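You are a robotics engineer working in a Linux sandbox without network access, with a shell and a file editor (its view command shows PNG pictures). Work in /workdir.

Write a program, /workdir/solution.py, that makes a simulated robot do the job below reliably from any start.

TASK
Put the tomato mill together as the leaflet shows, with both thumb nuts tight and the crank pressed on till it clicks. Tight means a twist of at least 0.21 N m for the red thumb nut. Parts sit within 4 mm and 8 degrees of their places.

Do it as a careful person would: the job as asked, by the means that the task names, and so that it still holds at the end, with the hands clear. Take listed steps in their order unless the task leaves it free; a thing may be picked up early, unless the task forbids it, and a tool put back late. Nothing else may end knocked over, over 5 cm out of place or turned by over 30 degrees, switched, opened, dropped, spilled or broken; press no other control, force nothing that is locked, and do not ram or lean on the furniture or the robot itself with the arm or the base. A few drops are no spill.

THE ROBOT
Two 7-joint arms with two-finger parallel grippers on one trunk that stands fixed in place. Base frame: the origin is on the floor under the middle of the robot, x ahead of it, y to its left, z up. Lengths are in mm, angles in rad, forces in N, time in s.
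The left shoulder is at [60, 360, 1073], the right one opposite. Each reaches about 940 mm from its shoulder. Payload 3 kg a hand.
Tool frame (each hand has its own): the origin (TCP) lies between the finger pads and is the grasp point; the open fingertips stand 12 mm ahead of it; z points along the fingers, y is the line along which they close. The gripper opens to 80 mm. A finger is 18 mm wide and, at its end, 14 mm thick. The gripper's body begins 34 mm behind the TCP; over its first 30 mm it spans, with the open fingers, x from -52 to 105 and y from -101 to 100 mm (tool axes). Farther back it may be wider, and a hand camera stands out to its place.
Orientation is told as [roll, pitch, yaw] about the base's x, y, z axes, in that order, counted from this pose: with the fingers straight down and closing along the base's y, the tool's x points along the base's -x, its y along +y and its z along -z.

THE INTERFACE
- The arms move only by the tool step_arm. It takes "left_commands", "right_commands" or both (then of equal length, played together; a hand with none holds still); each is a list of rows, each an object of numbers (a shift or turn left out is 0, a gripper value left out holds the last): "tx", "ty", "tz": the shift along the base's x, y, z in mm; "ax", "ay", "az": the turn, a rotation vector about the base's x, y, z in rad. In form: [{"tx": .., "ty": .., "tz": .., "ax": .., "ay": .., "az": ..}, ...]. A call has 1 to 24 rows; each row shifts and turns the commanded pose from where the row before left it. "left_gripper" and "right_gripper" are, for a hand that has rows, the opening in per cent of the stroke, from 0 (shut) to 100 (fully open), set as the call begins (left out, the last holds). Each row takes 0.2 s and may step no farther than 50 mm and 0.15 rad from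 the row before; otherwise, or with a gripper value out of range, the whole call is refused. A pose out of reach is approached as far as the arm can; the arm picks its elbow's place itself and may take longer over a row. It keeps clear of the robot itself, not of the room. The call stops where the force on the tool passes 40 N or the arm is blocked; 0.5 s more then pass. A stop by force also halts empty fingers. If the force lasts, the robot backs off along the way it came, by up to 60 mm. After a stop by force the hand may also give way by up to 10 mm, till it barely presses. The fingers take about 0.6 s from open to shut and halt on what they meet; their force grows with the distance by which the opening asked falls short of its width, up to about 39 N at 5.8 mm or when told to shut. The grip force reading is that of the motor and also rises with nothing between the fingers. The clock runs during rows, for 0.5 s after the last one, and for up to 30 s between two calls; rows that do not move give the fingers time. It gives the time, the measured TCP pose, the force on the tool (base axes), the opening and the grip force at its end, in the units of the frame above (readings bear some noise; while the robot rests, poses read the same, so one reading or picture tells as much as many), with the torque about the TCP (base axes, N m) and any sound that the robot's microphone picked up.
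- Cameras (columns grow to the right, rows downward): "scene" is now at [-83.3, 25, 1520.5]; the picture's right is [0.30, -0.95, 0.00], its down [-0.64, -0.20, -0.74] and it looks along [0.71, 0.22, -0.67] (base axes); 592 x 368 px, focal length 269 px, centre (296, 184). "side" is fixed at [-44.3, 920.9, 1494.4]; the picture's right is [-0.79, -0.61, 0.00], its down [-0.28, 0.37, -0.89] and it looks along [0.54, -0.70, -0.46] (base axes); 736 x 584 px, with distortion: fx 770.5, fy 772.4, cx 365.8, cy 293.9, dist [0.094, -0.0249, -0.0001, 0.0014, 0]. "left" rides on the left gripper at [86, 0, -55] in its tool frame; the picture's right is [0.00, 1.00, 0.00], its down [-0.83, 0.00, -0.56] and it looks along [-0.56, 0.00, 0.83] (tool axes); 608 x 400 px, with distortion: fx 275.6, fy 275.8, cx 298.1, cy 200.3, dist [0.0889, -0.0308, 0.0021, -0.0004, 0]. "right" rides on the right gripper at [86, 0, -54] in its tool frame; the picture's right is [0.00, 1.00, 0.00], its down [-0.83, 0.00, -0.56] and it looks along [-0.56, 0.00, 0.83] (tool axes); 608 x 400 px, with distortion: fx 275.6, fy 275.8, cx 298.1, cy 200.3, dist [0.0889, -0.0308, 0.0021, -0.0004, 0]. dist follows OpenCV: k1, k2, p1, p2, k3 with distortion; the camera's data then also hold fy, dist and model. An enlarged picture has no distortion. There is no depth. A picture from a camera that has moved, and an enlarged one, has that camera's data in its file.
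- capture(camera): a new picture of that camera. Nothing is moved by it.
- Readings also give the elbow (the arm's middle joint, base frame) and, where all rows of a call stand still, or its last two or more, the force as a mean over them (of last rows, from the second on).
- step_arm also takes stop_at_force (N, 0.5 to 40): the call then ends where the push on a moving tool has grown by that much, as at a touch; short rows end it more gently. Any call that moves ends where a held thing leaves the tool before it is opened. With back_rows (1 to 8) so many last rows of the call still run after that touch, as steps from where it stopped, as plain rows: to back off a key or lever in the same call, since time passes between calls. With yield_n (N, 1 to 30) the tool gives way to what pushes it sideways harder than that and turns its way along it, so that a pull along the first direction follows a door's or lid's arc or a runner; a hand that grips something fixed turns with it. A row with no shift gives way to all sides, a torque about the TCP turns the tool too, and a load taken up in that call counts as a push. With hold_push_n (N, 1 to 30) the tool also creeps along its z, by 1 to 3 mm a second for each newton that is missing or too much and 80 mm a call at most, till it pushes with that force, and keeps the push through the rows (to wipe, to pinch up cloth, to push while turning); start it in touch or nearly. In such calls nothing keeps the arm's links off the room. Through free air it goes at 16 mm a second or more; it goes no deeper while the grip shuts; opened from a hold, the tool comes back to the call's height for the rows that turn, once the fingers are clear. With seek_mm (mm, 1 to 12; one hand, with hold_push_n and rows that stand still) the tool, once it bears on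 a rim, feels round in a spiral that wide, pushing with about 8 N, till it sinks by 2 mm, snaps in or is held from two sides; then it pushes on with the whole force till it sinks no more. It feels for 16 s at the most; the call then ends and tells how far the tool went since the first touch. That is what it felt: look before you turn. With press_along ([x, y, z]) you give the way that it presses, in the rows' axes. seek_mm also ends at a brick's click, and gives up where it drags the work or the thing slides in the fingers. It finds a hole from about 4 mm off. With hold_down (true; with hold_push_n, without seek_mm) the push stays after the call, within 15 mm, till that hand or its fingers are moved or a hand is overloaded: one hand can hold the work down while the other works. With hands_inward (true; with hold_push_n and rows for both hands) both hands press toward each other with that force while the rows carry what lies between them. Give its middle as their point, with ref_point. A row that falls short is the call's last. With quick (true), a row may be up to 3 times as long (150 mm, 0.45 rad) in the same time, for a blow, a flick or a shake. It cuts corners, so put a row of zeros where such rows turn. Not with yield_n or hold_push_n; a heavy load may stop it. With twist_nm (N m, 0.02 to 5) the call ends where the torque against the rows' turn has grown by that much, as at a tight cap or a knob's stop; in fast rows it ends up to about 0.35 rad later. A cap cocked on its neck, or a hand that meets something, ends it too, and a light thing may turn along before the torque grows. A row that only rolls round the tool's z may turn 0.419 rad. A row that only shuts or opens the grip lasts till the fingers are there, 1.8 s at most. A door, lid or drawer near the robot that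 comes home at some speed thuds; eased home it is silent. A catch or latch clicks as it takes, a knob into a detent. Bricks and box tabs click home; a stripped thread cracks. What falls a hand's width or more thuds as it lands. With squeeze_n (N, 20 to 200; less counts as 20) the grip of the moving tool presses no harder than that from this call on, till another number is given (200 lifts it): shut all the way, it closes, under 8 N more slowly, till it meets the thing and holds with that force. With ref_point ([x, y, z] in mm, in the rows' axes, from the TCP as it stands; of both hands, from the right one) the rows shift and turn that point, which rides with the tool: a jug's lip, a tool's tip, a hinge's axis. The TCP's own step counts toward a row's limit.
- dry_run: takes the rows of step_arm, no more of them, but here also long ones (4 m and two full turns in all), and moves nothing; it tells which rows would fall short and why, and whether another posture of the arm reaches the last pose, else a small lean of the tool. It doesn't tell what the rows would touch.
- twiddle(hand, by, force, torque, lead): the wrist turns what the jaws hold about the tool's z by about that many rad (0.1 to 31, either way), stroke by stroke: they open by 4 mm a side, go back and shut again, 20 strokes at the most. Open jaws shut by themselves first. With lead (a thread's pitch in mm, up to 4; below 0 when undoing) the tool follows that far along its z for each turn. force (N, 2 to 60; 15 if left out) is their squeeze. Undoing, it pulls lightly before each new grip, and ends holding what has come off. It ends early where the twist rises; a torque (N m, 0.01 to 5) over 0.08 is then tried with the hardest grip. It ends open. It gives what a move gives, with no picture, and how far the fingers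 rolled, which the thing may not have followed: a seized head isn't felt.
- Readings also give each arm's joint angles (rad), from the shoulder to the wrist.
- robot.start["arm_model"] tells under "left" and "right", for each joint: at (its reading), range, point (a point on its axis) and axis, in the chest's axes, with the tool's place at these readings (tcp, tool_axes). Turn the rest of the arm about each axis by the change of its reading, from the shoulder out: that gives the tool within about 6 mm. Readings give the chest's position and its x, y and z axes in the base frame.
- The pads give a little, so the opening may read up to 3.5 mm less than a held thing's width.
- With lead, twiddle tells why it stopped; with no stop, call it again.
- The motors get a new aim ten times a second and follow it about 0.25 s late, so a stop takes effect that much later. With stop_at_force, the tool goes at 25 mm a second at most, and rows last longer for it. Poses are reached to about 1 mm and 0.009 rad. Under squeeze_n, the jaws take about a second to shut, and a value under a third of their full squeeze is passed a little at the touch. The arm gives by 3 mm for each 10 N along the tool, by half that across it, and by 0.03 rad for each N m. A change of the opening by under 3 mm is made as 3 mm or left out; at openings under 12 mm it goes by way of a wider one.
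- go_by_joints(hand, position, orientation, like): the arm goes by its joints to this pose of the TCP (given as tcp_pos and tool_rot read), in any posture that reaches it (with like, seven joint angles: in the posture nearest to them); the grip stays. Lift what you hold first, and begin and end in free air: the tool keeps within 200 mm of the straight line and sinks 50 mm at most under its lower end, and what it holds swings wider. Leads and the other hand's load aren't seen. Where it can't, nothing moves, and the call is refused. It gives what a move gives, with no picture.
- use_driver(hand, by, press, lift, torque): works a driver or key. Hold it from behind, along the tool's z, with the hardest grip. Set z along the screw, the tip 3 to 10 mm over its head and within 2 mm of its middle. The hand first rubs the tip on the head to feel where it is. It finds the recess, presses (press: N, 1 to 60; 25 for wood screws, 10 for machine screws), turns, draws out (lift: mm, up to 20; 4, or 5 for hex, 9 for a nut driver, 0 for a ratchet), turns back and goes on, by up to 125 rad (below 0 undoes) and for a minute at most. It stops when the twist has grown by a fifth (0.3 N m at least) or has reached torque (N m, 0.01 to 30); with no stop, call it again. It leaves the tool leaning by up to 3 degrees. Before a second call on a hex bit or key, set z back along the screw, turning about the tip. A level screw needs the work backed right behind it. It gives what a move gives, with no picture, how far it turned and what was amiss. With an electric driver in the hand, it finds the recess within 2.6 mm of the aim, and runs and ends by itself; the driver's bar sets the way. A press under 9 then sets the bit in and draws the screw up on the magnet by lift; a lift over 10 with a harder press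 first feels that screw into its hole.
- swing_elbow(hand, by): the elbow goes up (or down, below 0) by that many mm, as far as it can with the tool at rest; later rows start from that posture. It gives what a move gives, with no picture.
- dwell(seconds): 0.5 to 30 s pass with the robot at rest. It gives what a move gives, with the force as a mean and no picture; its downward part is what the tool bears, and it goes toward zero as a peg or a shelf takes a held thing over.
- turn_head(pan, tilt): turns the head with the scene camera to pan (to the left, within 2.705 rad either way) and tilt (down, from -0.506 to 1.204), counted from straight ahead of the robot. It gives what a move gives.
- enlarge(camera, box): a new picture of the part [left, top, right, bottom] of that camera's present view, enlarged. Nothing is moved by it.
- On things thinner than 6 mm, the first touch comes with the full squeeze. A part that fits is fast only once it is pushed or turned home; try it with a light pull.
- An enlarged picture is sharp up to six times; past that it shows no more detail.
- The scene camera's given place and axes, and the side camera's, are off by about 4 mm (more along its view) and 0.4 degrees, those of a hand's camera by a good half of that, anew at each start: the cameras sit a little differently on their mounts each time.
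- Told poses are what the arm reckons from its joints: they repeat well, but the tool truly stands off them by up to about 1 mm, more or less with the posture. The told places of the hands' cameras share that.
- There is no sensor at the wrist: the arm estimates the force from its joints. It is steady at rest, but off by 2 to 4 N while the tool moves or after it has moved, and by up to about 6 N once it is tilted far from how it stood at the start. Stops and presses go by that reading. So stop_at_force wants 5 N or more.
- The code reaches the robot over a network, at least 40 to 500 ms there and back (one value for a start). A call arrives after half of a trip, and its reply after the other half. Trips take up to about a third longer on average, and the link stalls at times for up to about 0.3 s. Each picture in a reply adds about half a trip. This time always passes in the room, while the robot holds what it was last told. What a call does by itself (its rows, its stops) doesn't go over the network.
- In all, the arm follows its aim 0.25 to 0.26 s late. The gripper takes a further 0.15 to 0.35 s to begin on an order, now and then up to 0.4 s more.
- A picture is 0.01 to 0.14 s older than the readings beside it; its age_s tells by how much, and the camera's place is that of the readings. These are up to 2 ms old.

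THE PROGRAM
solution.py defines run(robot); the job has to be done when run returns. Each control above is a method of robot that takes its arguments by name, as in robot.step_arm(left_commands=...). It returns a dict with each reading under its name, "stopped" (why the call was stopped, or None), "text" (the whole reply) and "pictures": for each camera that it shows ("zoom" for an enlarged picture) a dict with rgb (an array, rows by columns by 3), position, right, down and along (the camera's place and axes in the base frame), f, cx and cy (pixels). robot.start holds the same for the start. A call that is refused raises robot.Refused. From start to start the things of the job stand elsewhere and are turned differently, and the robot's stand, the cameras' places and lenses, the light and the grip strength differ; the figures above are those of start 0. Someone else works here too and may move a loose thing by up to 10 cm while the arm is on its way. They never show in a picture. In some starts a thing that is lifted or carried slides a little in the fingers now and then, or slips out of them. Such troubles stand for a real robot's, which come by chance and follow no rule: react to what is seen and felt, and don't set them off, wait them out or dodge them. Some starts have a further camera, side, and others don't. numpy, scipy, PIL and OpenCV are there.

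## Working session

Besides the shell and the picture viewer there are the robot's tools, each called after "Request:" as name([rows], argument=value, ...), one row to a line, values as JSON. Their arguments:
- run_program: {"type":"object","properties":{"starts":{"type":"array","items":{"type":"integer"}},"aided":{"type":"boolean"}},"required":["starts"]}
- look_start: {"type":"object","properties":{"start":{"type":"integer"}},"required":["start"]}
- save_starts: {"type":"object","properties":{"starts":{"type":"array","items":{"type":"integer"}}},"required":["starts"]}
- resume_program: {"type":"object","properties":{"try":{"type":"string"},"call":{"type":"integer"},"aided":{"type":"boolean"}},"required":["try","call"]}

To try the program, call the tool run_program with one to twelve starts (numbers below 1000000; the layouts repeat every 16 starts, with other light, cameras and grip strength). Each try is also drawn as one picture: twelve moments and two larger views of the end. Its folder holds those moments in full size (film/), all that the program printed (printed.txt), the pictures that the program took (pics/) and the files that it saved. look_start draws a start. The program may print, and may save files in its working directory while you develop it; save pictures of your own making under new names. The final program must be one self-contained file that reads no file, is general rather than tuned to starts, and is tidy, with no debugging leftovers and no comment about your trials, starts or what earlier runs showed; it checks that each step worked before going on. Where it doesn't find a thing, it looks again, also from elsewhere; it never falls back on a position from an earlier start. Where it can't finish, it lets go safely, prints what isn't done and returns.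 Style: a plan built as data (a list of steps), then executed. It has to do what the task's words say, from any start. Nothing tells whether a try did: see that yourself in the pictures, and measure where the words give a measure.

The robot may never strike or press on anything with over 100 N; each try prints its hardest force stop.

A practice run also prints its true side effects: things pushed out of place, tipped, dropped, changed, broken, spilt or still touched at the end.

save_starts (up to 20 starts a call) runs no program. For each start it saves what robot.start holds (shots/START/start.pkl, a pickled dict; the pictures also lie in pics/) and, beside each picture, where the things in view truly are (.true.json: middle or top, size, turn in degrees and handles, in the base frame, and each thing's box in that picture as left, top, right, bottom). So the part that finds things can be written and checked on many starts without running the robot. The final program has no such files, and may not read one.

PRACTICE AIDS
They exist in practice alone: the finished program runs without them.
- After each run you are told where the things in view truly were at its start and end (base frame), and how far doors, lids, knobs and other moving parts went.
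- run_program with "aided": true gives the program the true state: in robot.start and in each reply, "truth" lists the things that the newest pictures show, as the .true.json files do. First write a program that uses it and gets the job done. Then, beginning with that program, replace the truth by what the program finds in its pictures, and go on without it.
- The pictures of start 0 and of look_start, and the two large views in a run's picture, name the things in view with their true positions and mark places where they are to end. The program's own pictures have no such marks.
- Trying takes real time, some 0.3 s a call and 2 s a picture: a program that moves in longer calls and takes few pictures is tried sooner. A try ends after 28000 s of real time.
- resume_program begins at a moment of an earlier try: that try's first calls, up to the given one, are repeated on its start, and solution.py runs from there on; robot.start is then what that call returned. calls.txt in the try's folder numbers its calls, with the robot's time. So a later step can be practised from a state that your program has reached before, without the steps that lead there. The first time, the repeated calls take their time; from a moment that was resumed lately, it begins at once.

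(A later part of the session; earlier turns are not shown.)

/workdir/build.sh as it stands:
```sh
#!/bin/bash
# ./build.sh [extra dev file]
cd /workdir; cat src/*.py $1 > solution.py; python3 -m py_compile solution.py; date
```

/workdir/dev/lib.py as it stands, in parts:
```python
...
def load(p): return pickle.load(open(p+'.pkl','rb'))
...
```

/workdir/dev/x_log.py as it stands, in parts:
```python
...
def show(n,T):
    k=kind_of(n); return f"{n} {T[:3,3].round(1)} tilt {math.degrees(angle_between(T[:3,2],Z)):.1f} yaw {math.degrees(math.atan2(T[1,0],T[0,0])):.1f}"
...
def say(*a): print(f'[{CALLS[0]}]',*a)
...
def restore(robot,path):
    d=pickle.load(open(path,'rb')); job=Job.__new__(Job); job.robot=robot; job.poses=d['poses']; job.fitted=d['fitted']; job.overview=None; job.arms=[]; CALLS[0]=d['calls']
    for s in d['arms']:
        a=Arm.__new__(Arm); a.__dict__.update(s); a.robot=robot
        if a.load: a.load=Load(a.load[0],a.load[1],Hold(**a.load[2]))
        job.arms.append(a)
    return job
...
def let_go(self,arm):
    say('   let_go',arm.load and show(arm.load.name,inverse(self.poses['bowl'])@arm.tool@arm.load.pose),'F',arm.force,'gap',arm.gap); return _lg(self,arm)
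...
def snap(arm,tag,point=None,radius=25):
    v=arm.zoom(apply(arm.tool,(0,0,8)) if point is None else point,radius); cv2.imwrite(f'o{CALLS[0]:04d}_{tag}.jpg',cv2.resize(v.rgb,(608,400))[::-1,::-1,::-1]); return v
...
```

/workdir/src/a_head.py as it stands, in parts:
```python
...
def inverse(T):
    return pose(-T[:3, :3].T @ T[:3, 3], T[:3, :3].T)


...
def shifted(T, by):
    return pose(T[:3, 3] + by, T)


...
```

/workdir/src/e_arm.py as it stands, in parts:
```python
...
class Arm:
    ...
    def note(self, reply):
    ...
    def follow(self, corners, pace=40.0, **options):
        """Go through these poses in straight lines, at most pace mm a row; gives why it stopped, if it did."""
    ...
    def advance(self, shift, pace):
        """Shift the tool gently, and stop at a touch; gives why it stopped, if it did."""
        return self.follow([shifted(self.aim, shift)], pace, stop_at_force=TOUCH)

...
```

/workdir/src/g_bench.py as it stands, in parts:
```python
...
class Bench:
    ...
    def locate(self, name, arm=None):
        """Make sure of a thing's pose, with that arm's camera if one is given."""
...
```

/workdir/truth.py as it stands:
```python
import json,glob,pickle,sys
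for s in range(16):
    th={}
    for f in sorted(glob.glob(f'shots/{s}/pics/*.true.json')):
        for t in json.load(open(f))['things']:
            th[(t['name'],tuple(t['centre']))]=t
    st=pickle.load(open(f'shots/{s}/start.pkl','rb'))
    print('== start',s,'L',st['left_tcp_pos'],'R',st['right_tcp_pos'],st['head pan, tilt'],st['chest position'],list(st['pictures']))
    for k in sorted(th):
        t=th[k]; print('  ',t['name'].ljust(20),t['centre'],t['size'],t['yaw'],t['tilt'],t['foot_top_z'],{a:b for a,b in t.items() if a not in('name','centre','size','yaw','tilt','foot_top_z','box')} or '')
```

```bash
cd /workdir && cat src/i_job.py dev/x_log.py dev/lib.py dev/ov.py; tail -30 runs/020_start11/calls.txt | cut -c1-250; ls runs/020_start11
```

```text
# ---------------------------------------------------------------- handling

THREAD, PITCH, TIGHT = 6.0, 1.0, 0.3  # how far a nut runs down its stud, how far a turn, and the twist to aim at


@dataclass
class Mark:
    """A feature of the mill that a part goes onto: whose it is, its shape, and its tops in that thing's frame."""
    owner: str
    mesh: Mesh
    tops: list


def clamped(load):
    """The load as flat pads leave it: in the middle between them, and square to them."""
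    T, hold = load.pose, load.hold
    side = unit(Y - T[:3, 2] * T[1, 2]) if hold.round else T[:3, 1] * np.sign(T[1, 1])
    middle = apply(T, (hold.x, 0, np.clip(inverse(T)[2, 3], *hold.span)))
    return replace(load, pose=nudged(T, np.r_[-middle[1] * Y, rotvec(swing(side, Y))], middle))


class Job(Bench):
    """The handling of the parts."""

    def sight_marks(self, arm, marks, facing):
        """The poses of the marks' owners for this arm, seen from just above with the hand facing three ways."""
        space, boxes, views = self.space(), hand_boxes(STROKE), [[] for _ in marks]
        centre, yaw = apply(self.poses[marks[0].owner], marks[0].tops[0]), math.atan2(-facing[1, 0], -facing[0, 0])
        for sides in ((1.5, 0.8, 2.3), (-1.5, -0.8, -2.3), (0.0, 0.4, -0.4)):
            poses = (pose(centre + rise * Z, heading(yaw + side)) for rise in (32, 55, 80) for side in sides)
            over = next((T for T in poses if space.effort(arm, [T], boxes, 14.0) is not None), None)
            if over is None:
                continue
            self.travel(arm, over)
            for mark, seen in zip(marks, views):
                for top in apply(self.poses[mark.owner], mark.tops):
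                    if arm.sees(top):
                        seen.append(arm.zoom(top - 8 * Z, 20))
                        seen[-1].hidden_by = seen[-1].hand + self.solids(mark.owner)
        found = []
        for mark, seen in zip(marks, views):
            T, sure = fit(mark.mesh, self.poses[mark.owner], seen, (1.5,) * 3, (0.003, 0.003, 0.01),
                          about=np.mean(mark.tops, 0))
            if sure < SURE:
                raise Setback(f'the {mark.owner} is not where it was')
            found.append(T)
        return found

    def confirm(self, arm, name, within):
        """Check with one view that a thing has stayed where it was; gives the shift that the view suggests."""
        mesh, T = MESHES[kind_of(name)], self.poses[name]
        view = arm.zoom(apply(T, mesh.middle), mesh.radius + 10)
        view.hidden_by = view.hand + self.solids(name)
        seen, sure = fit(mesh, T, [view], (1.5, 1.5, 0.3), (0.3 / mesh.radius,) * 3)
        shift = apply(seen, mesh.middle) - apply(T, mesh.middle)
        if sure < SURE or np.linalg.norm(shift) > within:
            raise Setback(f'the {name} has moved')
        return shift

    def take(self, move):
        arm, name = move.arm, move.load.name
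        arm.jaws(move.opening)
        self.travel(arm, move.pick @ pose(-STANDOFF * Z))
        shift = self.confirm(arm, name, 4.0)
        goal, T = shifted(move.pick, shift), shifted(self.poses[name], shift)
        if not arm.follow([goal @ pose(-22 * Z)], 5.0, stop_at_force=TOUCH):
            arm.home_in(goal @ pose(-22 * Z))
            arm.advance(22 * goal[:3, 2], 3.0)
        if not arm.is_at(goal, 4.0):
            raise Setback(f'the fingers met something on their way to the {name}')
        arm.jaws(0)
        arm.load = clamped(replace(move.load, pose=inverse(arm.tool) @ T))
        if not arm.holds():
            arm.load = None
            raise Setback(f'the fingers did not get the {name}')
        del self.poses[name]
        self.overview = None
        arm.follow([shifted(arm.aim, 30 * Z)], 8.0)
        arm.check_load()

    def sight_load(self, arm):
        """Find how the load sits between the pads."""
        load = arm.load
        mesh, pinch = MESHES[kind_of(load.name)], inverse(load.pose)[:3, 3]
        view = arm.zoom(apply(arm.tool @ load.pose, mesh.middle), min(mesh.radius, 70) + 8)
        view.hidden_by = view.hand[:1]
        (T, sure), (slid, surer) = (fit(mesh, view.tool @ load.pose, [view], (slip, 0.3, slip),
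                                        (0.01, slip / 40, 0.01), view.tool, pinch) for slip in (1.0, 5.0))
        if max(sure, surer) < SURE:
            raise Setback(f'the {load.name} does not sit well in the hand')
        load.pose = inverse(view.tool) @ (slid if surer > sure + 0.05 else T)

    def let_go(self, arm):
        """Open the jaws and draw the hand back."""
        if arm.load:
            self.poses[arm.load.name] = arm.tool @ arm.load.pose
        arm.load = None
        arm.jaws(arm.gap + 11)
        arm.follow([arm.aim @ pose(-STANDOFF * Z)], 12.0)

    def set_down(self, arm, leave):
        self.travel(arm, shifted(leave, 30 * Z))
        arm.advance(leave[:3, 3] - arm.tool[:3, 3], 2.5)
        self.let_go(arm)

    def mount(self, step, move):
        """Take a part, bring it over its place, lower it on and finish as the step says."""
        arm, bowl = move.arm, self.poses['bowl']
        owners = self.sight_marks(arm, step.marks, move.leave) if step.marks else []
        tops = [apply(T, mark.tops).mean(0) for T, mark in zip(owners, step.marks)]
        if step.marks and step.marks[-1] is BOTH_STUDS:
            bowl = owners[-1]
        up, seat = bowl[:3, 2], apply(bowl, step.seat)
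        if tops:
            seat = tops[-1] + up * (up @ (seat - tops[-1]))
        planned = move.leave @ move.load.pose
        fall = round(up @ (planned[:3, 3] - apply(self.poses['bowl'], step.seat)))
        self.take(move)
        self.travel(arm, shifted(move.leave, Z * (bowl[2, 3] + CLEAR - planned[2, 3])))
        self.sight_load(arm)
        if askew(arm.load) > step.askew + 0.08:
            raise Setback(f'the {arm.load.name} has turned in the hand')
        self.confirm(arm, 'bowl', 4.0)
        held = arm.tool @ arm.load.pose
        R = swing(held[:3, 2], up) @ held[:3, :3]
        if step.name == 'bar':
            R = swing(R[:, 0], bowl[:3, 0] * np.sign(R[:, 0] @ bowl[:3, 0])) @ R
        for top in tops or [apply(bowl, STUD_TOP * Z)]:
            self.enter(arm, pose(top, R))
        step.finish(self, arm, pose(seat + fall * up, R))
        self.let_go(arm)

    def enter(self, arm, T):
        """Bring the load to just above pose T, where it meets the mill."""
        tool = T @ pose(2.5 * Z) @ inverse(arm.load.pose)
        if arm.follow([shifted(tool, Z * (arm.aim[2, 3] - tool[2, 3])), tool], 4.0, stop_at_force=TOUCH):
            raise Setback(f'the {arm.load.name} caught on its way down')
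        arm.home_in(tool, arm.load.pose[:3, 3])

    def lower(self, arm, T):
        """Lower the load to pose T, feeling for the way in if it bears on a rim."""
        def short():
            return T[:3, 2] @ (arm.tool @ arm.load.pose - T)[:3, 3]

        arm.advance(-short() * T[:3, 2], 2.0)
        if short() > 2.5:
            arm.play([{}] * 3, hold_push_n=8.0, seek_mm=3.0, press_along=list(-T[:3, 2]))
        arm.check_load()
        if short() > 2.5:
            raise Setback(f'the {arm.load.name} does not go down')

    def screw_down(self, arm, T):
        """Set the nut on the start of its thread, run it down and prove it tight."""
        self.lower(arm, T @ pose(THREAD * Z))
        name, arm.load = arm.load.name, None
        self.poses[name] = T
        rolled = 0.0
        for _ in range(7):
            reply = arm.twiddle(by=20.0, lead=PITCH, torque=TIGHT)
            rolled += reply['fingers rolled']
            if reply['stopped'] and arm.proof_twist(TIGHT) > TIGHT - 0.05:
                return
            if rolled > (THREAD + 3) / PITCH * 2 * math.pi:
                break
        raise Setback(f'the {name} does not come tight')

    def press_on(self, arm, T):
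        raise NotImplementedError

    def seated(self, step, name):
        off = inverse(self.poses['bowl'] @ pose(step.seat)) @ self.poses[name]
        across = abs(off[1, 0]) if name == 'bar' else 0.0
        return np.linalg.norm(off[:3, 3]) < 3.5 and angle_between(off[:3, 2], Z) < 0.11 and across < 0.03

    def do(self, step):
        failed, name = [], step.name
        for _ in range(8):
            try:
                self.locate(name)
                if self.seated(step, name):
                    self.fitted.append(name)
                    return
                move = choose_move(self, step, name, failed)
                if move.fits:
                    self.locate('bowl', move.arm)
                    self.mount(step, move)
                else:
                    self.take(move)
                    self.set_down(move.arm, move.leave)
            except Setback as setback:
                print('setback', setback)
                raise


# ---------------------------------------------------------------- the plan

@dataclass
class Step:
    """One part to fit: its seat in the bowl's frame, the marks it goes over in turn, and how it is brought home."""
    name: str
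    seat: tuple
    marks: list
    finish: object = Job.lower
    askew: float = 0.0  # how far the fingers may lean from the part's upright
    fall: float = 0.0  # how far above its seat it may be let go, where the hand has no room lower down
    facing: float = 0.0  # what it is worth to have it point the way the leaflet draws it


HUB = Mark('disc', Mesh(lathe([(11, 3.2), (11, 17.1), (10.1, 18), (5.5, 18), (4.6, 17.1), (4.6, 0)], hollow=True)),
           [(0, 0, 18)])
SHAFT = Mark('rotor', Mesh(rotor_core()[2]), [(0, 0, ROTOR_LENGTH)])
BAR_HOLE = Mark('bar', Mesh(*bar_solids()), [(0, 0, 5)])
STUDS = [Mark('bowl', Mesh(stud(side)), [(side * STUD_X, 0, STUD_TOP)]) for side in (-1, 1)]
BOTH_STUDS = Mark('bowl', Mesh(stud(-1), stud(1)), STUDS[0].tops + STUDS[1].tops)

PLAN = [
    Step('disc', (0, 0, SEAT), [], fall=26),
    Step('rotor', (0, 0, ROTOR_FOOT), [HUB], askew=0.96, facing=1.0),
    Step('spring', (0, 0, ROTOR_FOOT + 31), [SHAFT], askew=0.52, fall=8),
    Step('bar', (0, 0, EAR), [SHAFT, BOTH_STUDS]),
    Step('bush', (0, 0, EAR), [SHAFT, BAR_HOLE], askew=0.35),
    Step('first nut', (-STUD_X, 0, BAR_TOP), STUDS[:1], Job.screw_down),
    Step('second nut', (STUD_X, 0, BAR_TOP), STUDS[1:], Job.screw_down),
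    Step('crank', (0, 0, ROTOR_FOOT + ROTOR_LENGTH - 15), [SHAFT], Job.press_on, facing=2.0),
]


def run(robot):
    job = Job(robot)
    job.survey()
    for step in PLAN:
        job.do(step)


# ---- development logging
import pickle,time,os,sys,traceback
np.set_printoptions(precision=2,suppress=True,linewidth=200)
CALLS=[0]; SAVE=[True]; JOB=[None]; NP=[0]
def show(n,T):
    k=kind_of(n); return f"{n} {T[:3,3].round(1)} tilt {math.degrees(angle_between(T[:3,2],Z)):.1f} yaw {math.degrees(math.atan2(T[1,0],T[0,0])):.1f}"
def desc(T): return f"{T[:3,3].round(0)} lean {math.degrees(angle_between(T[:3,2],-Z)):.0f}{'u' if T[2,0]>0.05 else 'd' if T[2,0]<-0.05 else ''} yaw {math.degrees(math.atan2(-T[1,0],-T[0,0])):.0f}"
def say(*a): print(f'[{CALLS[0]}]',*a)
def overlay(tag,views,mesh,T):
    if not SAVE[0]: return
    ims=[]
    for v in views[:6]:
        im=v.rgb.copy()
        try:
            for p in np.rint(v.outline(mesh,T,700)[1]).astype(int): im[p[1],p[0]]=(0,255,0)
        except Exception: pass
        ims.append(cv2.resize(im,(608,400))[::-1,::-1,::-1])
    if ims:
        while len(ims)>3 and len(ims)%3: ims.append(ims[0]*0)
        im=np.hstack(ims) if len(ims)<=3 else np.vstack([np.hstack(ims[:3]),np.hstack(ims[3:])])
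        cv2.imwrite(f'o{CALLS[0]:04d}_{NP[0]}_{tag}.jpg',im); NP[0]+=1
class Proxy:
    def __init__(s,r): s._r=r; s.start=r.start; s.Refused=r.Refused
    def __getattr__(s,k):
        f=getattr(s._r,k)
        def g(**kw):
            CALLS[0]+=1; r=f(**kw)
            if k in('twiddle','dwell') or 'hold_push_n' in kw or 'twist_nm' in kw or (k=='step_arm' and r['stopped']) or 'sound' in r:
                h=kw.get('hand') or ('left' if 'left_commands' in kw else 'right')
                extra={a:b for a,b in r.items() if not a.startswith(('left_','right_','chest','head')) and a not in('text','pictures','truth','time')}
                say('   *',k,{a:(np.round(b,2).tolist() if a=='press_along' else b) for a,b in kw.items() if 'commands' not in a},h,r[h+'_tcp_pos'],'F',r[h+'_force'],'M',r[h+'_wrist_torque'],'gap',r[h+'_finger_gap'],extra)
            return r
        return g
_id=identify
def identify(kind,guess,views):
    T,s=_id(kind,guess,views); say('  id',f'{s:.2f}',show(kind,T))
    if s<0.5: overlay('id_'+kind,views,MESHES[kind],T)
    return T,s
_fit=fit
def fit(mesh,T,views,*a,**k):
    T2,s=_fit(mesh,T,views,*a,**k); who=sys._getframe(1).f_code.co_qualname
    if who.startswith('Job.'):
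        who=who.split('.')[1]; p=np.asarray(k.get('about',a[3] if len(a)>3 else mesh.middle)); d=apply(T2,p)-apply(T,p); r=np.degrees(rotvec(T2[:3,:3]@T[:3,:3].T))
        if who=='sight_load': R=views[0].tool[:3,:3]; d,r=d@R,r@R
        say('  ',who,f'{s:.2f} n{len(views)} d',d,'r',r); overlay(who,views,mesh,T2)
    return T2,s
_fc=fit_camera
def fit_camera(m,T,v,f):
    m2,T2=_fc(m,T,v,f); d=m2@inverse(m); say('  cal',len(v),d[:3,3],np.degrees(rotvec(d)),show('bowl',T2)); return m2,T2
_cm=choose_move
def choose_move(b,st,name,failed):
    t=time.process_time(); m=_cm(b,st,name,failed); T=m.leave@m.load.pose
    say(f"MOVE {name} {m.arm.name} c{m.cost:.1f} ask {math.degrees(askew(m.load)):.0f} {desc(m.pick)} -> {'FIT' if m.fits else 'relay t%.0f'%math.degrees(angle_between(T[:3,2],Z))} {desc(m.leave)} {time.process_time()-t:.1f}s"); return m
def checkpoint(job,tag):
    pickle.dump(dict(poses=job.poses,fitted=job.fitted,arms=[{k:v for k,v in a.__dict__.items() if k not in('robot','reply','load')}|{'load':a.load and (a.load.name,a.load.pose,a.load.hold.__dict__)} for a in job.arms],calls=CALLS[0]),open(f'cp_{CALLS[0]}_{tag}.pkl','wb'))
def restore(robot,path):
    d=pickle.load(open(path,'rb')); job=Job.__new__(Job); job.robot=robot; job.poses=d['poses']; job.fitted=d['fitted']; job.overview=None; job.arms=[]; CALLS[0]=d['calls']
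    for s in d['arms']:
        a=Arm.__new__(Arm); a.__dict__.update(s); a.robot=robot
        if a.load: a.load=Load(a.load[0],a.load[1],Hold(**a.load[2]))
        job.arms.append(a)
    return job
_do=Job.do
def do(self,step):
    say('STEP',step.name); checkpoint(self,step.name.replace(' ','_')); return _do(self,step)
Job.do=do
_lg=Job.let_go
def let_go(self,arm):
    say('   let_go',arm.load and show(arm.load.name,inverse(self.poses['bowl'])@arm.tool@arm.load.pose),'F',arm.force,'gap',arm.gap); return _lg(self,arm)
Job.let_go=let_go
_run=run
def run(robot):
    try: _run(Proxy(robot))
    except Exception: traceback.print_exc(file=sys.stdout)
    say('end cpu',round(time.process_time()))
def snap(arm,tag,point=None,radius=25):
    v=arm.zoom(apply(arm.tool,(0,0,8)) if point is None else point,radius); cv2.imwrite(f'o{CALLS[0]:04d}_{tag}.jpg',cv2.resize(v.rgb,(608,400))[::-1,::-1,::-1]); return v
_roll=Arm.roll; _pt=Arm.proof_twist; ROLLS=[]
def roll(self,by):
    r=_roll(self,by); ROLLS.append(round(float(r),2)); return r
def proof_twist(self,t):
    ROLLS.clear(); r=_pt(self,t); say('   proof',round(r,3),ROLLS[:6],ROLLS[6:]); return r
Arm.roll=roll; Arm.proof_twist=proof_twist
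import glob,pickle,time,sys,os,json
import numpy as np
np.set_printoptions(precision=2,suppress=True,linewidth=200)
for _f in sorted(glob.glob('/workdir/src/*.py')):
    exec(compile(open(_f).read(),_f,'exec'),globals())
def load(p): return pickle.load(open(p+'.pkl','rb'))
def draw(view,things,count=1200,col=(0,255,0),rot=True,scale=1):
    im=view.rgb.copy()
    if scale!=1: im=cv2.resize(im,None,fx=scale,fy=scale,interpolation=cv2.INTER_CUBIC)
    for m,T in things:
        _,px,_,w=view.outline(m,T,count)
        for p,ww in zip(px,w):
            q=np.rint((p+0.5)*scale-0.5).astype(int)
            im[q[1],q[0]]=col if ww==1 else (0,200,255)
    return im[::-1,::-1].copy() if rot else im
def sheet(ims,cols=3,path='/tmp/a.png',labels=None):
    h=max(i.shape[0] for i in ims); w=max(i.shape[1] for i in ims)
    W=np.zeros((h*((len(ims)+cols-1)//cols),w*cols,3),np.uint8)
    for k,i in enumerate(ims):
        i=np.ascontiguousarray(i)
        if labels: cv2.putText(i,str(labels[k]),(3,14),0,0.45,(255,255,0),1,cv2.LINE_AA)
        W[h*(k//cols):h*(k//cols)+i.shape[0],w*(k%cols):w*(k%cols)+i.shape[1]]=i
    cv2.imwrite(path,W[:,:,::-1])
def tri(obs):
    """obs: (view,(u,v) in the 180-degree turned picture)"""
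    A=np.zeros((3,3));b=np.zeros(3);rs=[]
    for v,p in obs:
        p=v.size-1-np.array(p,float)
        r=unit(v.camera[:3,:3]@np.r_[(p-v.centre)/v.focal,1]); M=np.eye(3)-np.outer(r,r); A+=M;b+=M@v.eye;rs.append((M,v.eye))
    P=np.linalg.solve(A,b); return P,[round(float(np.linalg.norm(M@(P-e))),2) for M,e in rs]
def mkview(d):
    v=View.__new__(View); v.camera=d['camera']; v.focal=d['focal']; v.centre=d['centre']; v.rgb=d['rgb']; v.size=np.array(v.rgb.shape[1::-1]); v.maps={}
    v.hidden_by=[(Mesh(*finger_solids(80)),d['tool'])] if d.get('tool') is not None else []
    v.hand=v.masked=v.hidden_by; v.tool=d.get('tool')
    return v
def dataset(s):
    d=load(f'/workdir/data/{s}'); return {k:(mkview(v) if k!='truth' else v) for k,v in d.items()}
def tname(t): return t['name'].split()[-1]
def restore(path,robot=None):
    d=pickle.load(open(path,'rb')); job=Job.__new__(Job); job.robot=robot; job.poses=d['poses']; job.fitted=d['fitted']; job.overview=None; job.arms=[]
    for s in d['arms']:
        a=Arm.__new__(Arm); a.__dict__.update(s); a.robot=robot
        if a.load: a.load=Load(a.load[0],a.load[1],Hold(**a.load[2]))
        job.arms.append(a)
    return job
def desc(T): return f"{T[:3,3].round(0)} lean {math.degrees(angle_between(T[:3,2],-Z)):.0f}{'u' if T[2,0]>0.05 else 'd' if T[2,0]<-0.05 else ''} yaw {math.degrees(math.atan2(-T[1,0],-T[0,0])):.0f}"
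import sys,glob,cv2,numpy as np
d=sys.argv[1]; ims=[]
for pat in sys.argv[2:]:
    for f in sorted(glob.glob(f'/workdir/runs/{d}*/o*{pat}*.jpg')):
        im=cv2.imread(f)
        for y in range(0,im.shape[0],400):
            for x in range(0,im.shape[1],608):
                t=im[y:y+400,x:x+608].copy()
                if t.max()>30: cv2.putText(t,f.split('/')[-1][:-4],(3,14),0,0.5,(0,255,255),1,cv2.LINE_AA); ims.append(t)
cols=3 if len(ims)>4 else 2
while len(ims)%cols: ims.append(ims[0]*0)
W=np.vstack([np.hstack(ims[k:k+cols]) for k in range(0,len(ims),cols)])
cv2.imwrite('/tmp/a.png',W)
553 1222.5 s step_arm
554 1223.3 s step_arm
555 1224.1 s step_arm
556 1224.9 s step_arm
557 1225.7 s step_arm
558 1226.5 s step_arm
559 1227.2 s step_arm
560 1228.0 s step_arm
561 1228.8 s step_arm
562 1229.6 s step_arm
563 1230.4 s step_arm
564 1231.2 s step_arm
565 1232.0 s step_arm
566 1232.8 s step_arm
567 1233.5 s step_arm
568 1234.3 s step_arm
569 1235.1 s step_arm
570 1235.9 s step_arm
571 1236.7 s step_arm
572 1237.5 s step_arm
573 1238.3 s step_arm
574 1239.1 s step_arm
575 1239.1 s enlarge
576 1242.0 s step_arm
577 1243.4 s step_arm
578 1245.0 s step_arm
579 1247.4 s step_arm
580 1247.5 s enlarge
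581 1251.4 s step_arm
582 1251.5 s enlarge
calls.txt
cp_351_first_nut.pkl
cp_422_second_nut.pkl
cp_494_crank.pkl
cp_547_press.pkl
film
film.png
o0369_0_sight_marks.jpg
o0374_1_confirm.jpg
o0386_2_sight_load.jpg
o0386_3_sight_load.jpg
o0387_4_confirm.jpg
o0442_5_sight_marks.jpg
o0447_6_confirm.jpg
o0459_7_sight_load.jpg
o0459_8_sight_load.jpg
o0460_9_confirm.jpg
o0502_10_confirm.jpg
o0529_11_sight_marks.jpg
o0533_12_confirm.jpg
o0545_13_sight_load.jpg
o0545_14_sight_load.jpg
o0546_15_confirm.jpg
o0548_a.jpg
o0575_b.jpg
pics
printed.txt
solution.py
```

```bash
cd /workdir && cat /tmp/x.py; cat runs/020_start11/printed.txt | tail -50; python3 dev/ov.py 020 0548 0575 0545_13; ls start0/pics; python3 truth.py 2>/dev/null | head -40
```

```text
def press(self,arm,T):
    checkpoint(self,'press'); snap(arm,'a')
    def where(t): say(t,(inverse(self.poses['bowl'])@arm.tool@arm.load.pose)[:3,3],'F',arm.force,'gap',arm.gap,arm.reply['text'].split('head pan')[-1][22:500].replace('\n',' | '))
    where('start')
    for k in range(26):
        arm.follow([shifted(arm.aim,-1.0*Z)]); where('down')
        if arm.force[2]>30: break
    snap(arm,'b')
PLAN[-1].finish=press
def _run(robot):
    j=restore(robot,'/workdir/runs/016_start11/cp_351_first_nut.pkl')
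    for s in PLAN[5:]: j.do(s)
[466]    * step_arm {'stop_at_force': 6.0} right [519.0, -140.5, 916.0] F [-2.0, 0.3, -0.6] M [0.04, -0.13, -0.01] gap 28.6 {'stopped': "stopped in row 4 (right hand): the force on the tool changed by as much as was asked; the commanded pose now lies on the row's line, as far along as the tool got", "right joints allow a turn about the tool's z of": [3.491, -2.269], 'stopped in row 4 (right hand)': "the force on the tool changed by as much as was asked; the commanded pose now lies on the row's line, as far along as the tool got"}
[467]    * twiddle {'hand': 'right', 'by': 20.0, 'lead': 1.0, 'torque': 0.3} right [518.5, -140.5, 913.5] F [-2.2, 0.3, -0.6] M [0.08, -0.21, -0.01] gap 44.7 {'stopped': None, 'fingers rolled': 18.85, 'strokes': 7}
[468]    * twiddle {'hand': 'right', 'by': 20.0, 'lead': 1.0, 'torque': 0.3} right [518.6, -141.0, 910.0] F [-1.2, 1.3, 0.0] M [-0.2, -0.1, 0.02] gap 44.7 {'stopped': None, 'fingers rolled': 15.708, 'strokes': 6}
[469]    * twiddle {'hand': 'right', 'by': 20.0, 'lead': 1.0, 'torque': 0.3} right [517.9, -140.6, 909.3] F [-1.5, 0.1, 0.3] M [-0.05, -0.16, 0.04] gap 44.9 {'stopped': 'the twist at the wrist rose to the torque asked for', 'fingers rolled': 3.211, 'strokes': 4}
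[487]    proof 0.322 [0.02, -0.06, -0.02, -0.05, -0.1, -0.1] [-0.08, -0.03, -0.05, -0.03, 0.01, -0.06, 0.33, 0.21, 0.26, 0.27]
[487]    let_go None F [-1.3  0.8  0.6] gap 44.7
[494]   id 0.75 nut [ 517.8 -142.2  893.5] tilt 0.0 yaw 59.6
[494] STEP crank
[499]   id 0.77 crank [ 509.7 -437.7  763.3] tilt 82.8 yaw 155.3
[499] MOVE crank right c4.8 ask 40 [ 466. -381.  771.] lean 43u yaw 66 -> relay t5 [ 404. -309.  791.] lean 35d yaw 150 0.8s
[502]    confirm 0.78 n1 d [0.44 0.91 0.38] r [ 0.08 -0.16  0.22]
[510]    let_go crank [225.6 -81.1   2.6] tilt 4.9 yaw -31.9 F [-0.8  1.1 -1.3] gap 24.0
[517]   id 0.70 crank [ 438.4 -255.6  752.7] tilt 0.0 yaw -123.1
[517] MOVE crank right c0.8 ask 0 [ 438. -256.  769.] lean 0 yaw 57 -> FIT [521. -31. 921.] lean 0 yaw 89 0.2s
[522]   id 0.83 bowl [520.9 -32.1 753.9] tilt 0.1 yaw -91.4
[529]    sight_marks 0.69 n3 d [-0.99 -0.89  0.06] r [ 0.03 -0.06 -0.13]
[533]    confirm 0.82 n1 d [-0.52 -0.14  0.55] r [ 0.41 -0.25  0.04]
[545]    sight_load 0.69 n1 d [-0.01  0.16 -1.48] r [-0.05 -0.61  0.61]
[545]    sight_load 0.69 n1 d [ 0.02  0.29 -1.48] r [-0.08 -0.62  0.52]
[546]    confirm 0.81 n1 d [ 0.03  0.15 -0.05] r [ 0.01 -0.   -0.02]
[548] start [  1.02   0.57 168.69] F [-1.4  1.8 -0.7] gap 21.6 
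[549] down [  0.21  -0.03 167.72] F [-1.4  1.6  0. ] gap 21.6 
[550] down [  0.12  -0.04 166.62] F [-1.3  1.7 -0.5] gap 21.6 
[551] down [  0.02  -0.14 165.72] F [-1.9  1.3 -0.9] gap 21.6 
[552] down [  0.02  -0.14 165.42] F [-2.   1.5 -0.9] gap 21.6 
[553] down [  0.22  -0.04 164.02] F [-2.5  1.2 -0.3] gap 21.6 
[554] down [  0.12  -0.14 162.62] F [-2.9  1.3 -0.9] gap 21.6 
[555] down [  0.02  -0.04 162.52] F [-3.   1.4 -0.8] gap 21.6 
[556] down [  0.22   0.06 160.92] F [-2.8  1.7 -0.4] gap 21.6 
[557] down [  0.23  -0.14 159.62] F [-2.6  1.6 -1. ] gap 21.6 
[558] down [  0.13  -0.15 159.42] F [-2.7  1.8 -1. ] gap 21.6 
[559] down [  0.23  -0.15 158.22] F [-1.8  1.6 -0.7] gap 21.6 
[560] down [ -0.06  -0.46 156.72] F [-2.2  0.2 -0.7] gap 21.6 
[561] down [ -0.16  -0.46 156.52] F [-2.2  0.2 -0.7] gap 21.6 
[562] down [  0.03  -0.26 155.22] F [-3.1  1.5 -1. ] gap 21.6 
[563] down [  0.03  -0.26 154.02] F [-2.4  1.7 -0.9] gap 21.6 
[564] down [ -0.2   -0.27 153.82] F [-2.4  2.   1.3] gap 21.6 
[565] down [ -0.1   -0.26 153.72] F [-2.2  2.2  1.6] gap 21.6 
[566] down [ -0.2   -0.17 153.72] F [-2.9  1.5  4.3] gap 21.6 
[567] down [  0.08  -0.16 153.72] F [-3.6  2.5  6.6] gap 21.6 
[568] down [ -0.17   0.03 153.62] F [-4.1  1.   9.1] gap 21.6 
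[569] down [ -0.11   0.04 153.62] F [-4.6  1.7 11. ] gap 21.6 
[570] down [ -0.58   0.22 153.72] F [-5.3  0.1 12.5] gap 21.6 
[571] down [ -0.52   0.43 153.62] F [-5.7  0.6 14.4] gap 21.6 
[572] down [ -0.41   0.29 153.62] F [-5.   0.9 16.3] gap 21.6 
[573] down [ -0.62   0.69 153.52] F [-5.2  0.  18.5] gap 21.6 
[574] down [ -0.62   0.59 153.52] F [-5.3 -0.1 20.3] gap 21.6 
[575]    let_go crank [  0.2   1.2 152.9] tilt 0.1 yaw -0.2 F [-5.3 -0.1 20.3] gap 21.6
[582]   id 0.70 crank [520.8 -34.1 906.6] tilt 2.8 yaw -92.7
[582] end cpu 18
000_left.json
000_left.png
000_right.json
000_right.png
000_scene.json
000_scene.png
000_side.json
000_side.png
== start 0 L [656.3, 216.2, 1112.4] R [450.1, -305.5, 1105.5] [0.302, 0.733] [-0.0, -0.1, 1072.9] ['scene', 'right', 'left', 'side']
   bearing bush         [675.0, 396.0, 761.0] [24.0, 24.0, 15.0] -55.0 0 [754.0, 769.0] 
   cross bar            [788.0, -301.0, 764.0] [252.0, 26.0, 5.0] -90.0 0 [762.0, 767.0] 
   grey prep board      [686.0, -2.0, 754.0] [880.0, 320.0, 28.0] -90.0 0 [740.0, 768.0] 
   mill crank           [599.0, -264.0, 767.0] [86.0, 25.0, 45.0] 93.0 82 [749.0, 784.0] 
   mill rotor           [853.0, 274.0, 796.0] [101.0, 101.0, 99.0] 167.0 37 [714.0, 877.0] 
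   red thumb nut        [667.0, -287.0, 762.0] [30.0, 30.0, 17.0] -138.0 0 [754.0, 771.0] 
   red thumb nut        [683.0, -175.0, 762.0] [30.0, 30.0, 17.0] -3.0 0 [754.0, 771.0] 
   short spring         [843.0, 355.0, 771.0] [17.0, 17.0, 34.0] -109.0 0 [754.0, 788.0] 
   sieve disc           [607.0, 222.0, 763.0] [113.0, 113.0, 18.0] 97.0 0 [754.0, 772.0] 
   tomato mill bowl     [692.0, -1.0, 829.0] [252.0, 284.0, 151.0] -90.0 0 [754.0, 905.0] 
== start 1 L [593.1, 192.3, 1081.7] R [565.5, -285.6, 1098.1] [-0.014, 0.77] [0.0, -0.0, 1073.1] ['scene', 'right', 'left', 'side']
   bearing bush         [530.0, 366.0, 761.0] [24.0, 24.0, 15.0] -70.0 0 [754.0, 769.0] 
   cross bar            [745.0, -320.0, 764.0] [252.0, 26.0, 5.0] -90.0 0 [762.0, 767.0] 
   grey prep board      [645.0, -20.0, 754.0] [880.0, 320.0, 28.0] -90.0 0 [740.0, 768.0] 
   mill crank           [502.0, -325.0, 767.0] [86.0, 25.0, 45.0] -102.0 82 [749.0, 784.0] 
   mill rotor           [749.0, 393.0, 800.0] [101.0, 101.0, 99.0] 99.0 25 [732.0, 867.0] 
   red thumb nut        [575.0, -188.0, 762.0] [30.0, 30.0, 17.0] -3.0 0 [754.0, 771.0] 
   red thumb nut        [697.0, -324.0, 762.0] [30.0, 30.0, 17.0] -105.0 0 [754.0, 771.0] 
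   short spring         [777.0, 149.0, 771.0] [17.0, 17.0, 34.0] 3.0 0 [754.0, 788.0] 
   sieve disc           [634.0, 233.0, 763.0] [113.0, 113.0, 18.0] 113.0 0 [754.0, 772.0] 
   tomato mill bowl     [651.0, -20.0, 829.0] [252.0, 284.0, 151.0] -90.0 0 [754.0, 905.0] 
== start 2 L [586.9, 121.4, 1084.5] R [533.4, -370.1, 1146.9] [0.082, 0.859] [0.0, -0.1, 1073.0] ['scene', 'right', 'left', 'side']
   bearing bush         [722.0, 350.0, 761.0] [24.0, 24.0, 15.0] 75.0 0 [754.0, 769.0] 
   cross bar            [695.0, -320.0, 764.0] [252.0, 26.0, 5.0] -90.0 0 [762.0, 767.0] 
   grey prep board      [595.0, -20.0, 754.0] [880.0, 320.0, 28.0] -90.0 0 [740.0, 768.0] 
   mill crank           [428.0, -265.0, 759.0] [86.0, 25.0, 45.0] -165.0 97 [736.0, 782.0] 
   mill rotor           [770.0, 260.0, 790.0] [101.0, 101.0, 99.0] 2.0 10 [731.0, 849.0] 
   red thumb nut        [547.0, -296.0, 762.0] [30.0, 30.0, 17.0] -177.0 0 [754.0, 771.0] 
   red thumb nut        [564.0, -358.0, 762.0] [30.0, 30.0, 17.0] -158.0 0 [754.0, 771.0] 
   short spring         [642.0, 131.0, 771.0] [17.0, 17.0, 34.0] 5.0 0 [754.0, 788.0] 
   sieve disc           [475.0, 354.0, 763.0] [113.0, 113.0, 18.0] -58.0 0 [754.0, 772.0] 
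   tomato mill bowl     [601.0, -20.0, 829.0] [252.0, 284.0, 151.0] -90.0 0 [754.0, 905.0] 
== start 3 L [587.6, 119.7, 1155.9] R [453.9, -271.3, 1103.0] [0.063, 0.857] [-0.2, -0.1, 1073.1] ['scene', 'right', 'left', 'side']
   bearing bush         [650.0, 392.0, 761.0] [24.0, 24.0, 15.0] -4.0 0 [754.0, 769.0] 
   cross bar            [595.0, -270.0, 764.0] [252.0, 26.0, 5.0] -90.0 0 [762.0, 767.0] 
   grey prep board      [495.0, 30.0, 754.0] [880.0, 320.0, 28.0] -90.0 0 [740.0, 768.0] 
   leaflet              [790.0, -213.0, 873.0] [420.0, 193.0, 265.0] -90.0 0 [740.0, 1005.0] 
   mill crank           [532.0, -351.0, 767.0] [86.0, 25.0, 45.0] 109.0 82 [749.0, 784.0] 
   mill rotor           [679.0, 307.0, 793.0] [101.0, 101.0, 99.0] -160.0 27 [722.0, 864.0] 
```

View /workdir/runs/020_start11/film.png

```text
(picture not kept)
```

```bash
cd /workdir && cat > /tmp/x.py <<'E'
def _run(robot):
    j=restore(robot,'/workdir/runs/020_start11/cp_547_press.pkl'); arm=j.arms[1]; arm.note(robot.start)
    def where(t):
        extra={a:b for a,b in arm.reply.items() if not a.startswith(('left_','right_','chest','head','right j')) and a not in('text','pictures','truth','time')}
        say(t,(inverse(j.poses['bowl'])@arm.tool@arm.load.pose)[:3,3],'F',arm.force,'gap',arm.gap,extra)
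    where('start')
    arm.advance(-20*Z,2.0); where('adv')
    for k in range(18):
        arm.follow([shifted(arm.aim,-1.0*Z)]); where('down')
        if arm.force[2]>36: break
    say(arm.reply['text'])
    snap(arm,'b')
    arm.follow([shifted(arm.tool,0*Z)]); where('relax')
    j.let_go(arm); j.locate('crank'); say(show('crank',inverse(j.poses['bowl'])@j.poses['crank']))
E
cat dev/x_log.py /tmp/x.py > /tmp/y.py; ./build.sh /tmp/y.py
```

```text
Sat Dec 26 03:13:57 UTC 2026
```

Request:
resume_program(try="020_start11", call=547)

```text
start 11: the program ran to its end; ended at 1249 s after 28 calls; force stops 0; side effects: none; picture: runs/021_start11/film.png
truly, at the start (base frame, mm): tomato mill bowl middle [492.0, -31.0, 829.0], turned -91.0 degrees; sieve disc middle [346.0, 247.0, 763.0], turned 94.0 degrees; mill rotor middle [690.0, 355.0, 786.0], turned 85.0 degrees; short spring middle [369.0, 148.0, 771.0], turned 122.0 degrees; cross bar middle [581.0, -333.0, 764.0], turned -91.0 degrees; bearing bush middle [538.0, 385.0, 761.0], turned 175.0 degrees; red thumb nut middle [464.0, -202.0, 762.0], turned 63.0 degrees; red thumb nut middle [456.0, -295.0, 762.0], turned -14.0 degrees; mill crank middle [489.0, -404.0, 767.0], turned 155.0 degrees; grey prep board middle [486.0, -31.0, 754.0], turned -91.0 degrees
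truly, at the end (base frame, mm): tomato mill bowl middle [491.0, -31.0, 829.0], turned -91.0 degrees; sieve disc middle [521.0, -32.0, 825.0], turned 122.0 degrees; mill rotor middle [521.0, -33.0, 871.0], turned -99.0 degrees; short spring middle [521.0, -32.0, 871.0], turned -76.0 degrees; cross bar middle [521.0, -32.0, 891.0], turned -91.0 degrees; bearing bush middle [520.0, -32.0, 896.0], turned -116.0 degrees; red thumb nut middle [518.0, -142.0, 902.0], turned 84.0 degrees; red thumb nut middle [523.0, 78.0, 902.0], turned -34.0 degrees; mill crank middle [516.0, -64.0, 928.0], turned -99.0 degrees; grey prep board middle [486.0, -31.0, 754.0], turned -91.0 degrees
ne}
[550] down [  0.2   -0.16 153.82] F [-3.1  1.   4.3] gap 21.6 {'stopped': None}
[551] down [  0.13  -0.06 153.82] F [-3.7  0.6  6.2] gap 21.6 {'stopped': None}
[552] down [ -0.07   0.02 153.72] F [-4.2  0.   8.2] gap 21.6 {'stopped': None}
[553] down [ -0.18   0.22 153.72] F [-4.5 -0.2 10.1] gap 21.6 {'stopped': None}
[554] down [ -0.22   0.43 153.52] F [-5.1  0.7 12.1] gap 21.6 {'stopped': None}
[555] down [ -0.22   0.43 153.52] F [-5.   0.7 12.1] gap 21.6 {'stopped': None}
[556] down [ -0.4    0.58 153.42] F [-5.2 -0.9 16.4] gap 21.6 {'stopped': None}
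[557] down [ -0.4    0.58 153.42] F [-5.  -0.8 16.3] gap 21.6 {'stopped': None}
[558] down [ -0.4    0.58 153.42] F [-5.1 -0.8 18.2] gap 21.6 {'stopped': None}
[559] down [ -0.5    0.67 153.42] F [-5.4 -1.1 20.2] gap 21.6 {'stopped': None}
[560] down [ -0.39   0.27 152.22] F [-4.8 -0.6 20.2] gap 21.6 {'stopped': None, 'heard': 'snap'}
[561] down [ -0.7    0.65 152.22] F [-5.  -1.2 22.4] gap 21.6 {'stopped': None}
[562] down [ -0.8    0.66 152.22] F [-5.2 -1.6 24.3] gap 21.6 {'stopped': None}
[563] down [ -1.11   0.76 152.22] F [-5.7 -1.8 26.3] gap 21.6 {'stopped': None}
[564] down [ -1.41   0.83 152.22] F [-6.  -2.2 28.3] gap 21.6 {'stopped': None}
[565] down [ -1.27   0.85 152.22] F [-6.4 -1.4 30. ] gap 21.6 {'stopped': None}
[566] down [ -1.27   0.95 152.22] F [-6.8 -1.6 32. ] gap 21.6 {'stopped': None}
[566] time: 1235.4
left_tcp_pos: [319.1, 360.2, 1193.1]
left_tool_rot: [0.002, -0.002, -0.398]
left_force: [-1.6, 0.1, -0.2]
left_wrist_torque: [-0.05, -0.21, 0.04]
left_finger_gap: 79.6
left_finger_force: 0.1
left_joint angles: [0.002, -0.967, 0.0, 2.546, -0.002, 1.56, -0.396]
left_elbow: [-152.8, 361.0, 1320.2]
right_tcp_pos: [521.7, -30.7, 921.7]
right_tool_rot: [-0.003, 0.009, 1.553]
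right_force: [-6.8, -1.6, 32.0]
right_wrist_torque: [-0.14, 0.19, 0.1]
right_finger_gap: 21.6
right_finger_force: 33.8
right_joint angles: [0.513, 0.262, 0.108, 2.143, -0.054, 0.744, -0.895]
right_elbow: [196.1, -273.0, 1357.1]
right joints allow a turn about the tool's z of: [3.142, -3.316]
chest position: [-0.8, -0.1, 1072.8]
chest axes: [[1.0, 0.0, 0.0007], [0.0, 1.0, 0.0], [-0.0007, 0.0, 1.0]]
head pan, tilt: [-0.014, 0.88]
[568] relax [ -1.14   1.14 152.22] F [-7.4 -1.6 29.2] gap 21.6 {'stopped': None}
[568]    let_go crank [ -1.1   1.1 152.2] tilt 0.5 yaw -0.2 F [-7.4 -1.6 29.2] gap 21.6
[575]   id 0.70 crank [521.1 -32.5 904.5] tilt 0.0 yaw -99.1
[575] crank [  0.3   0.5 150.6] tilt 0.1 yaw -7.6
[575] end cpu 2
```

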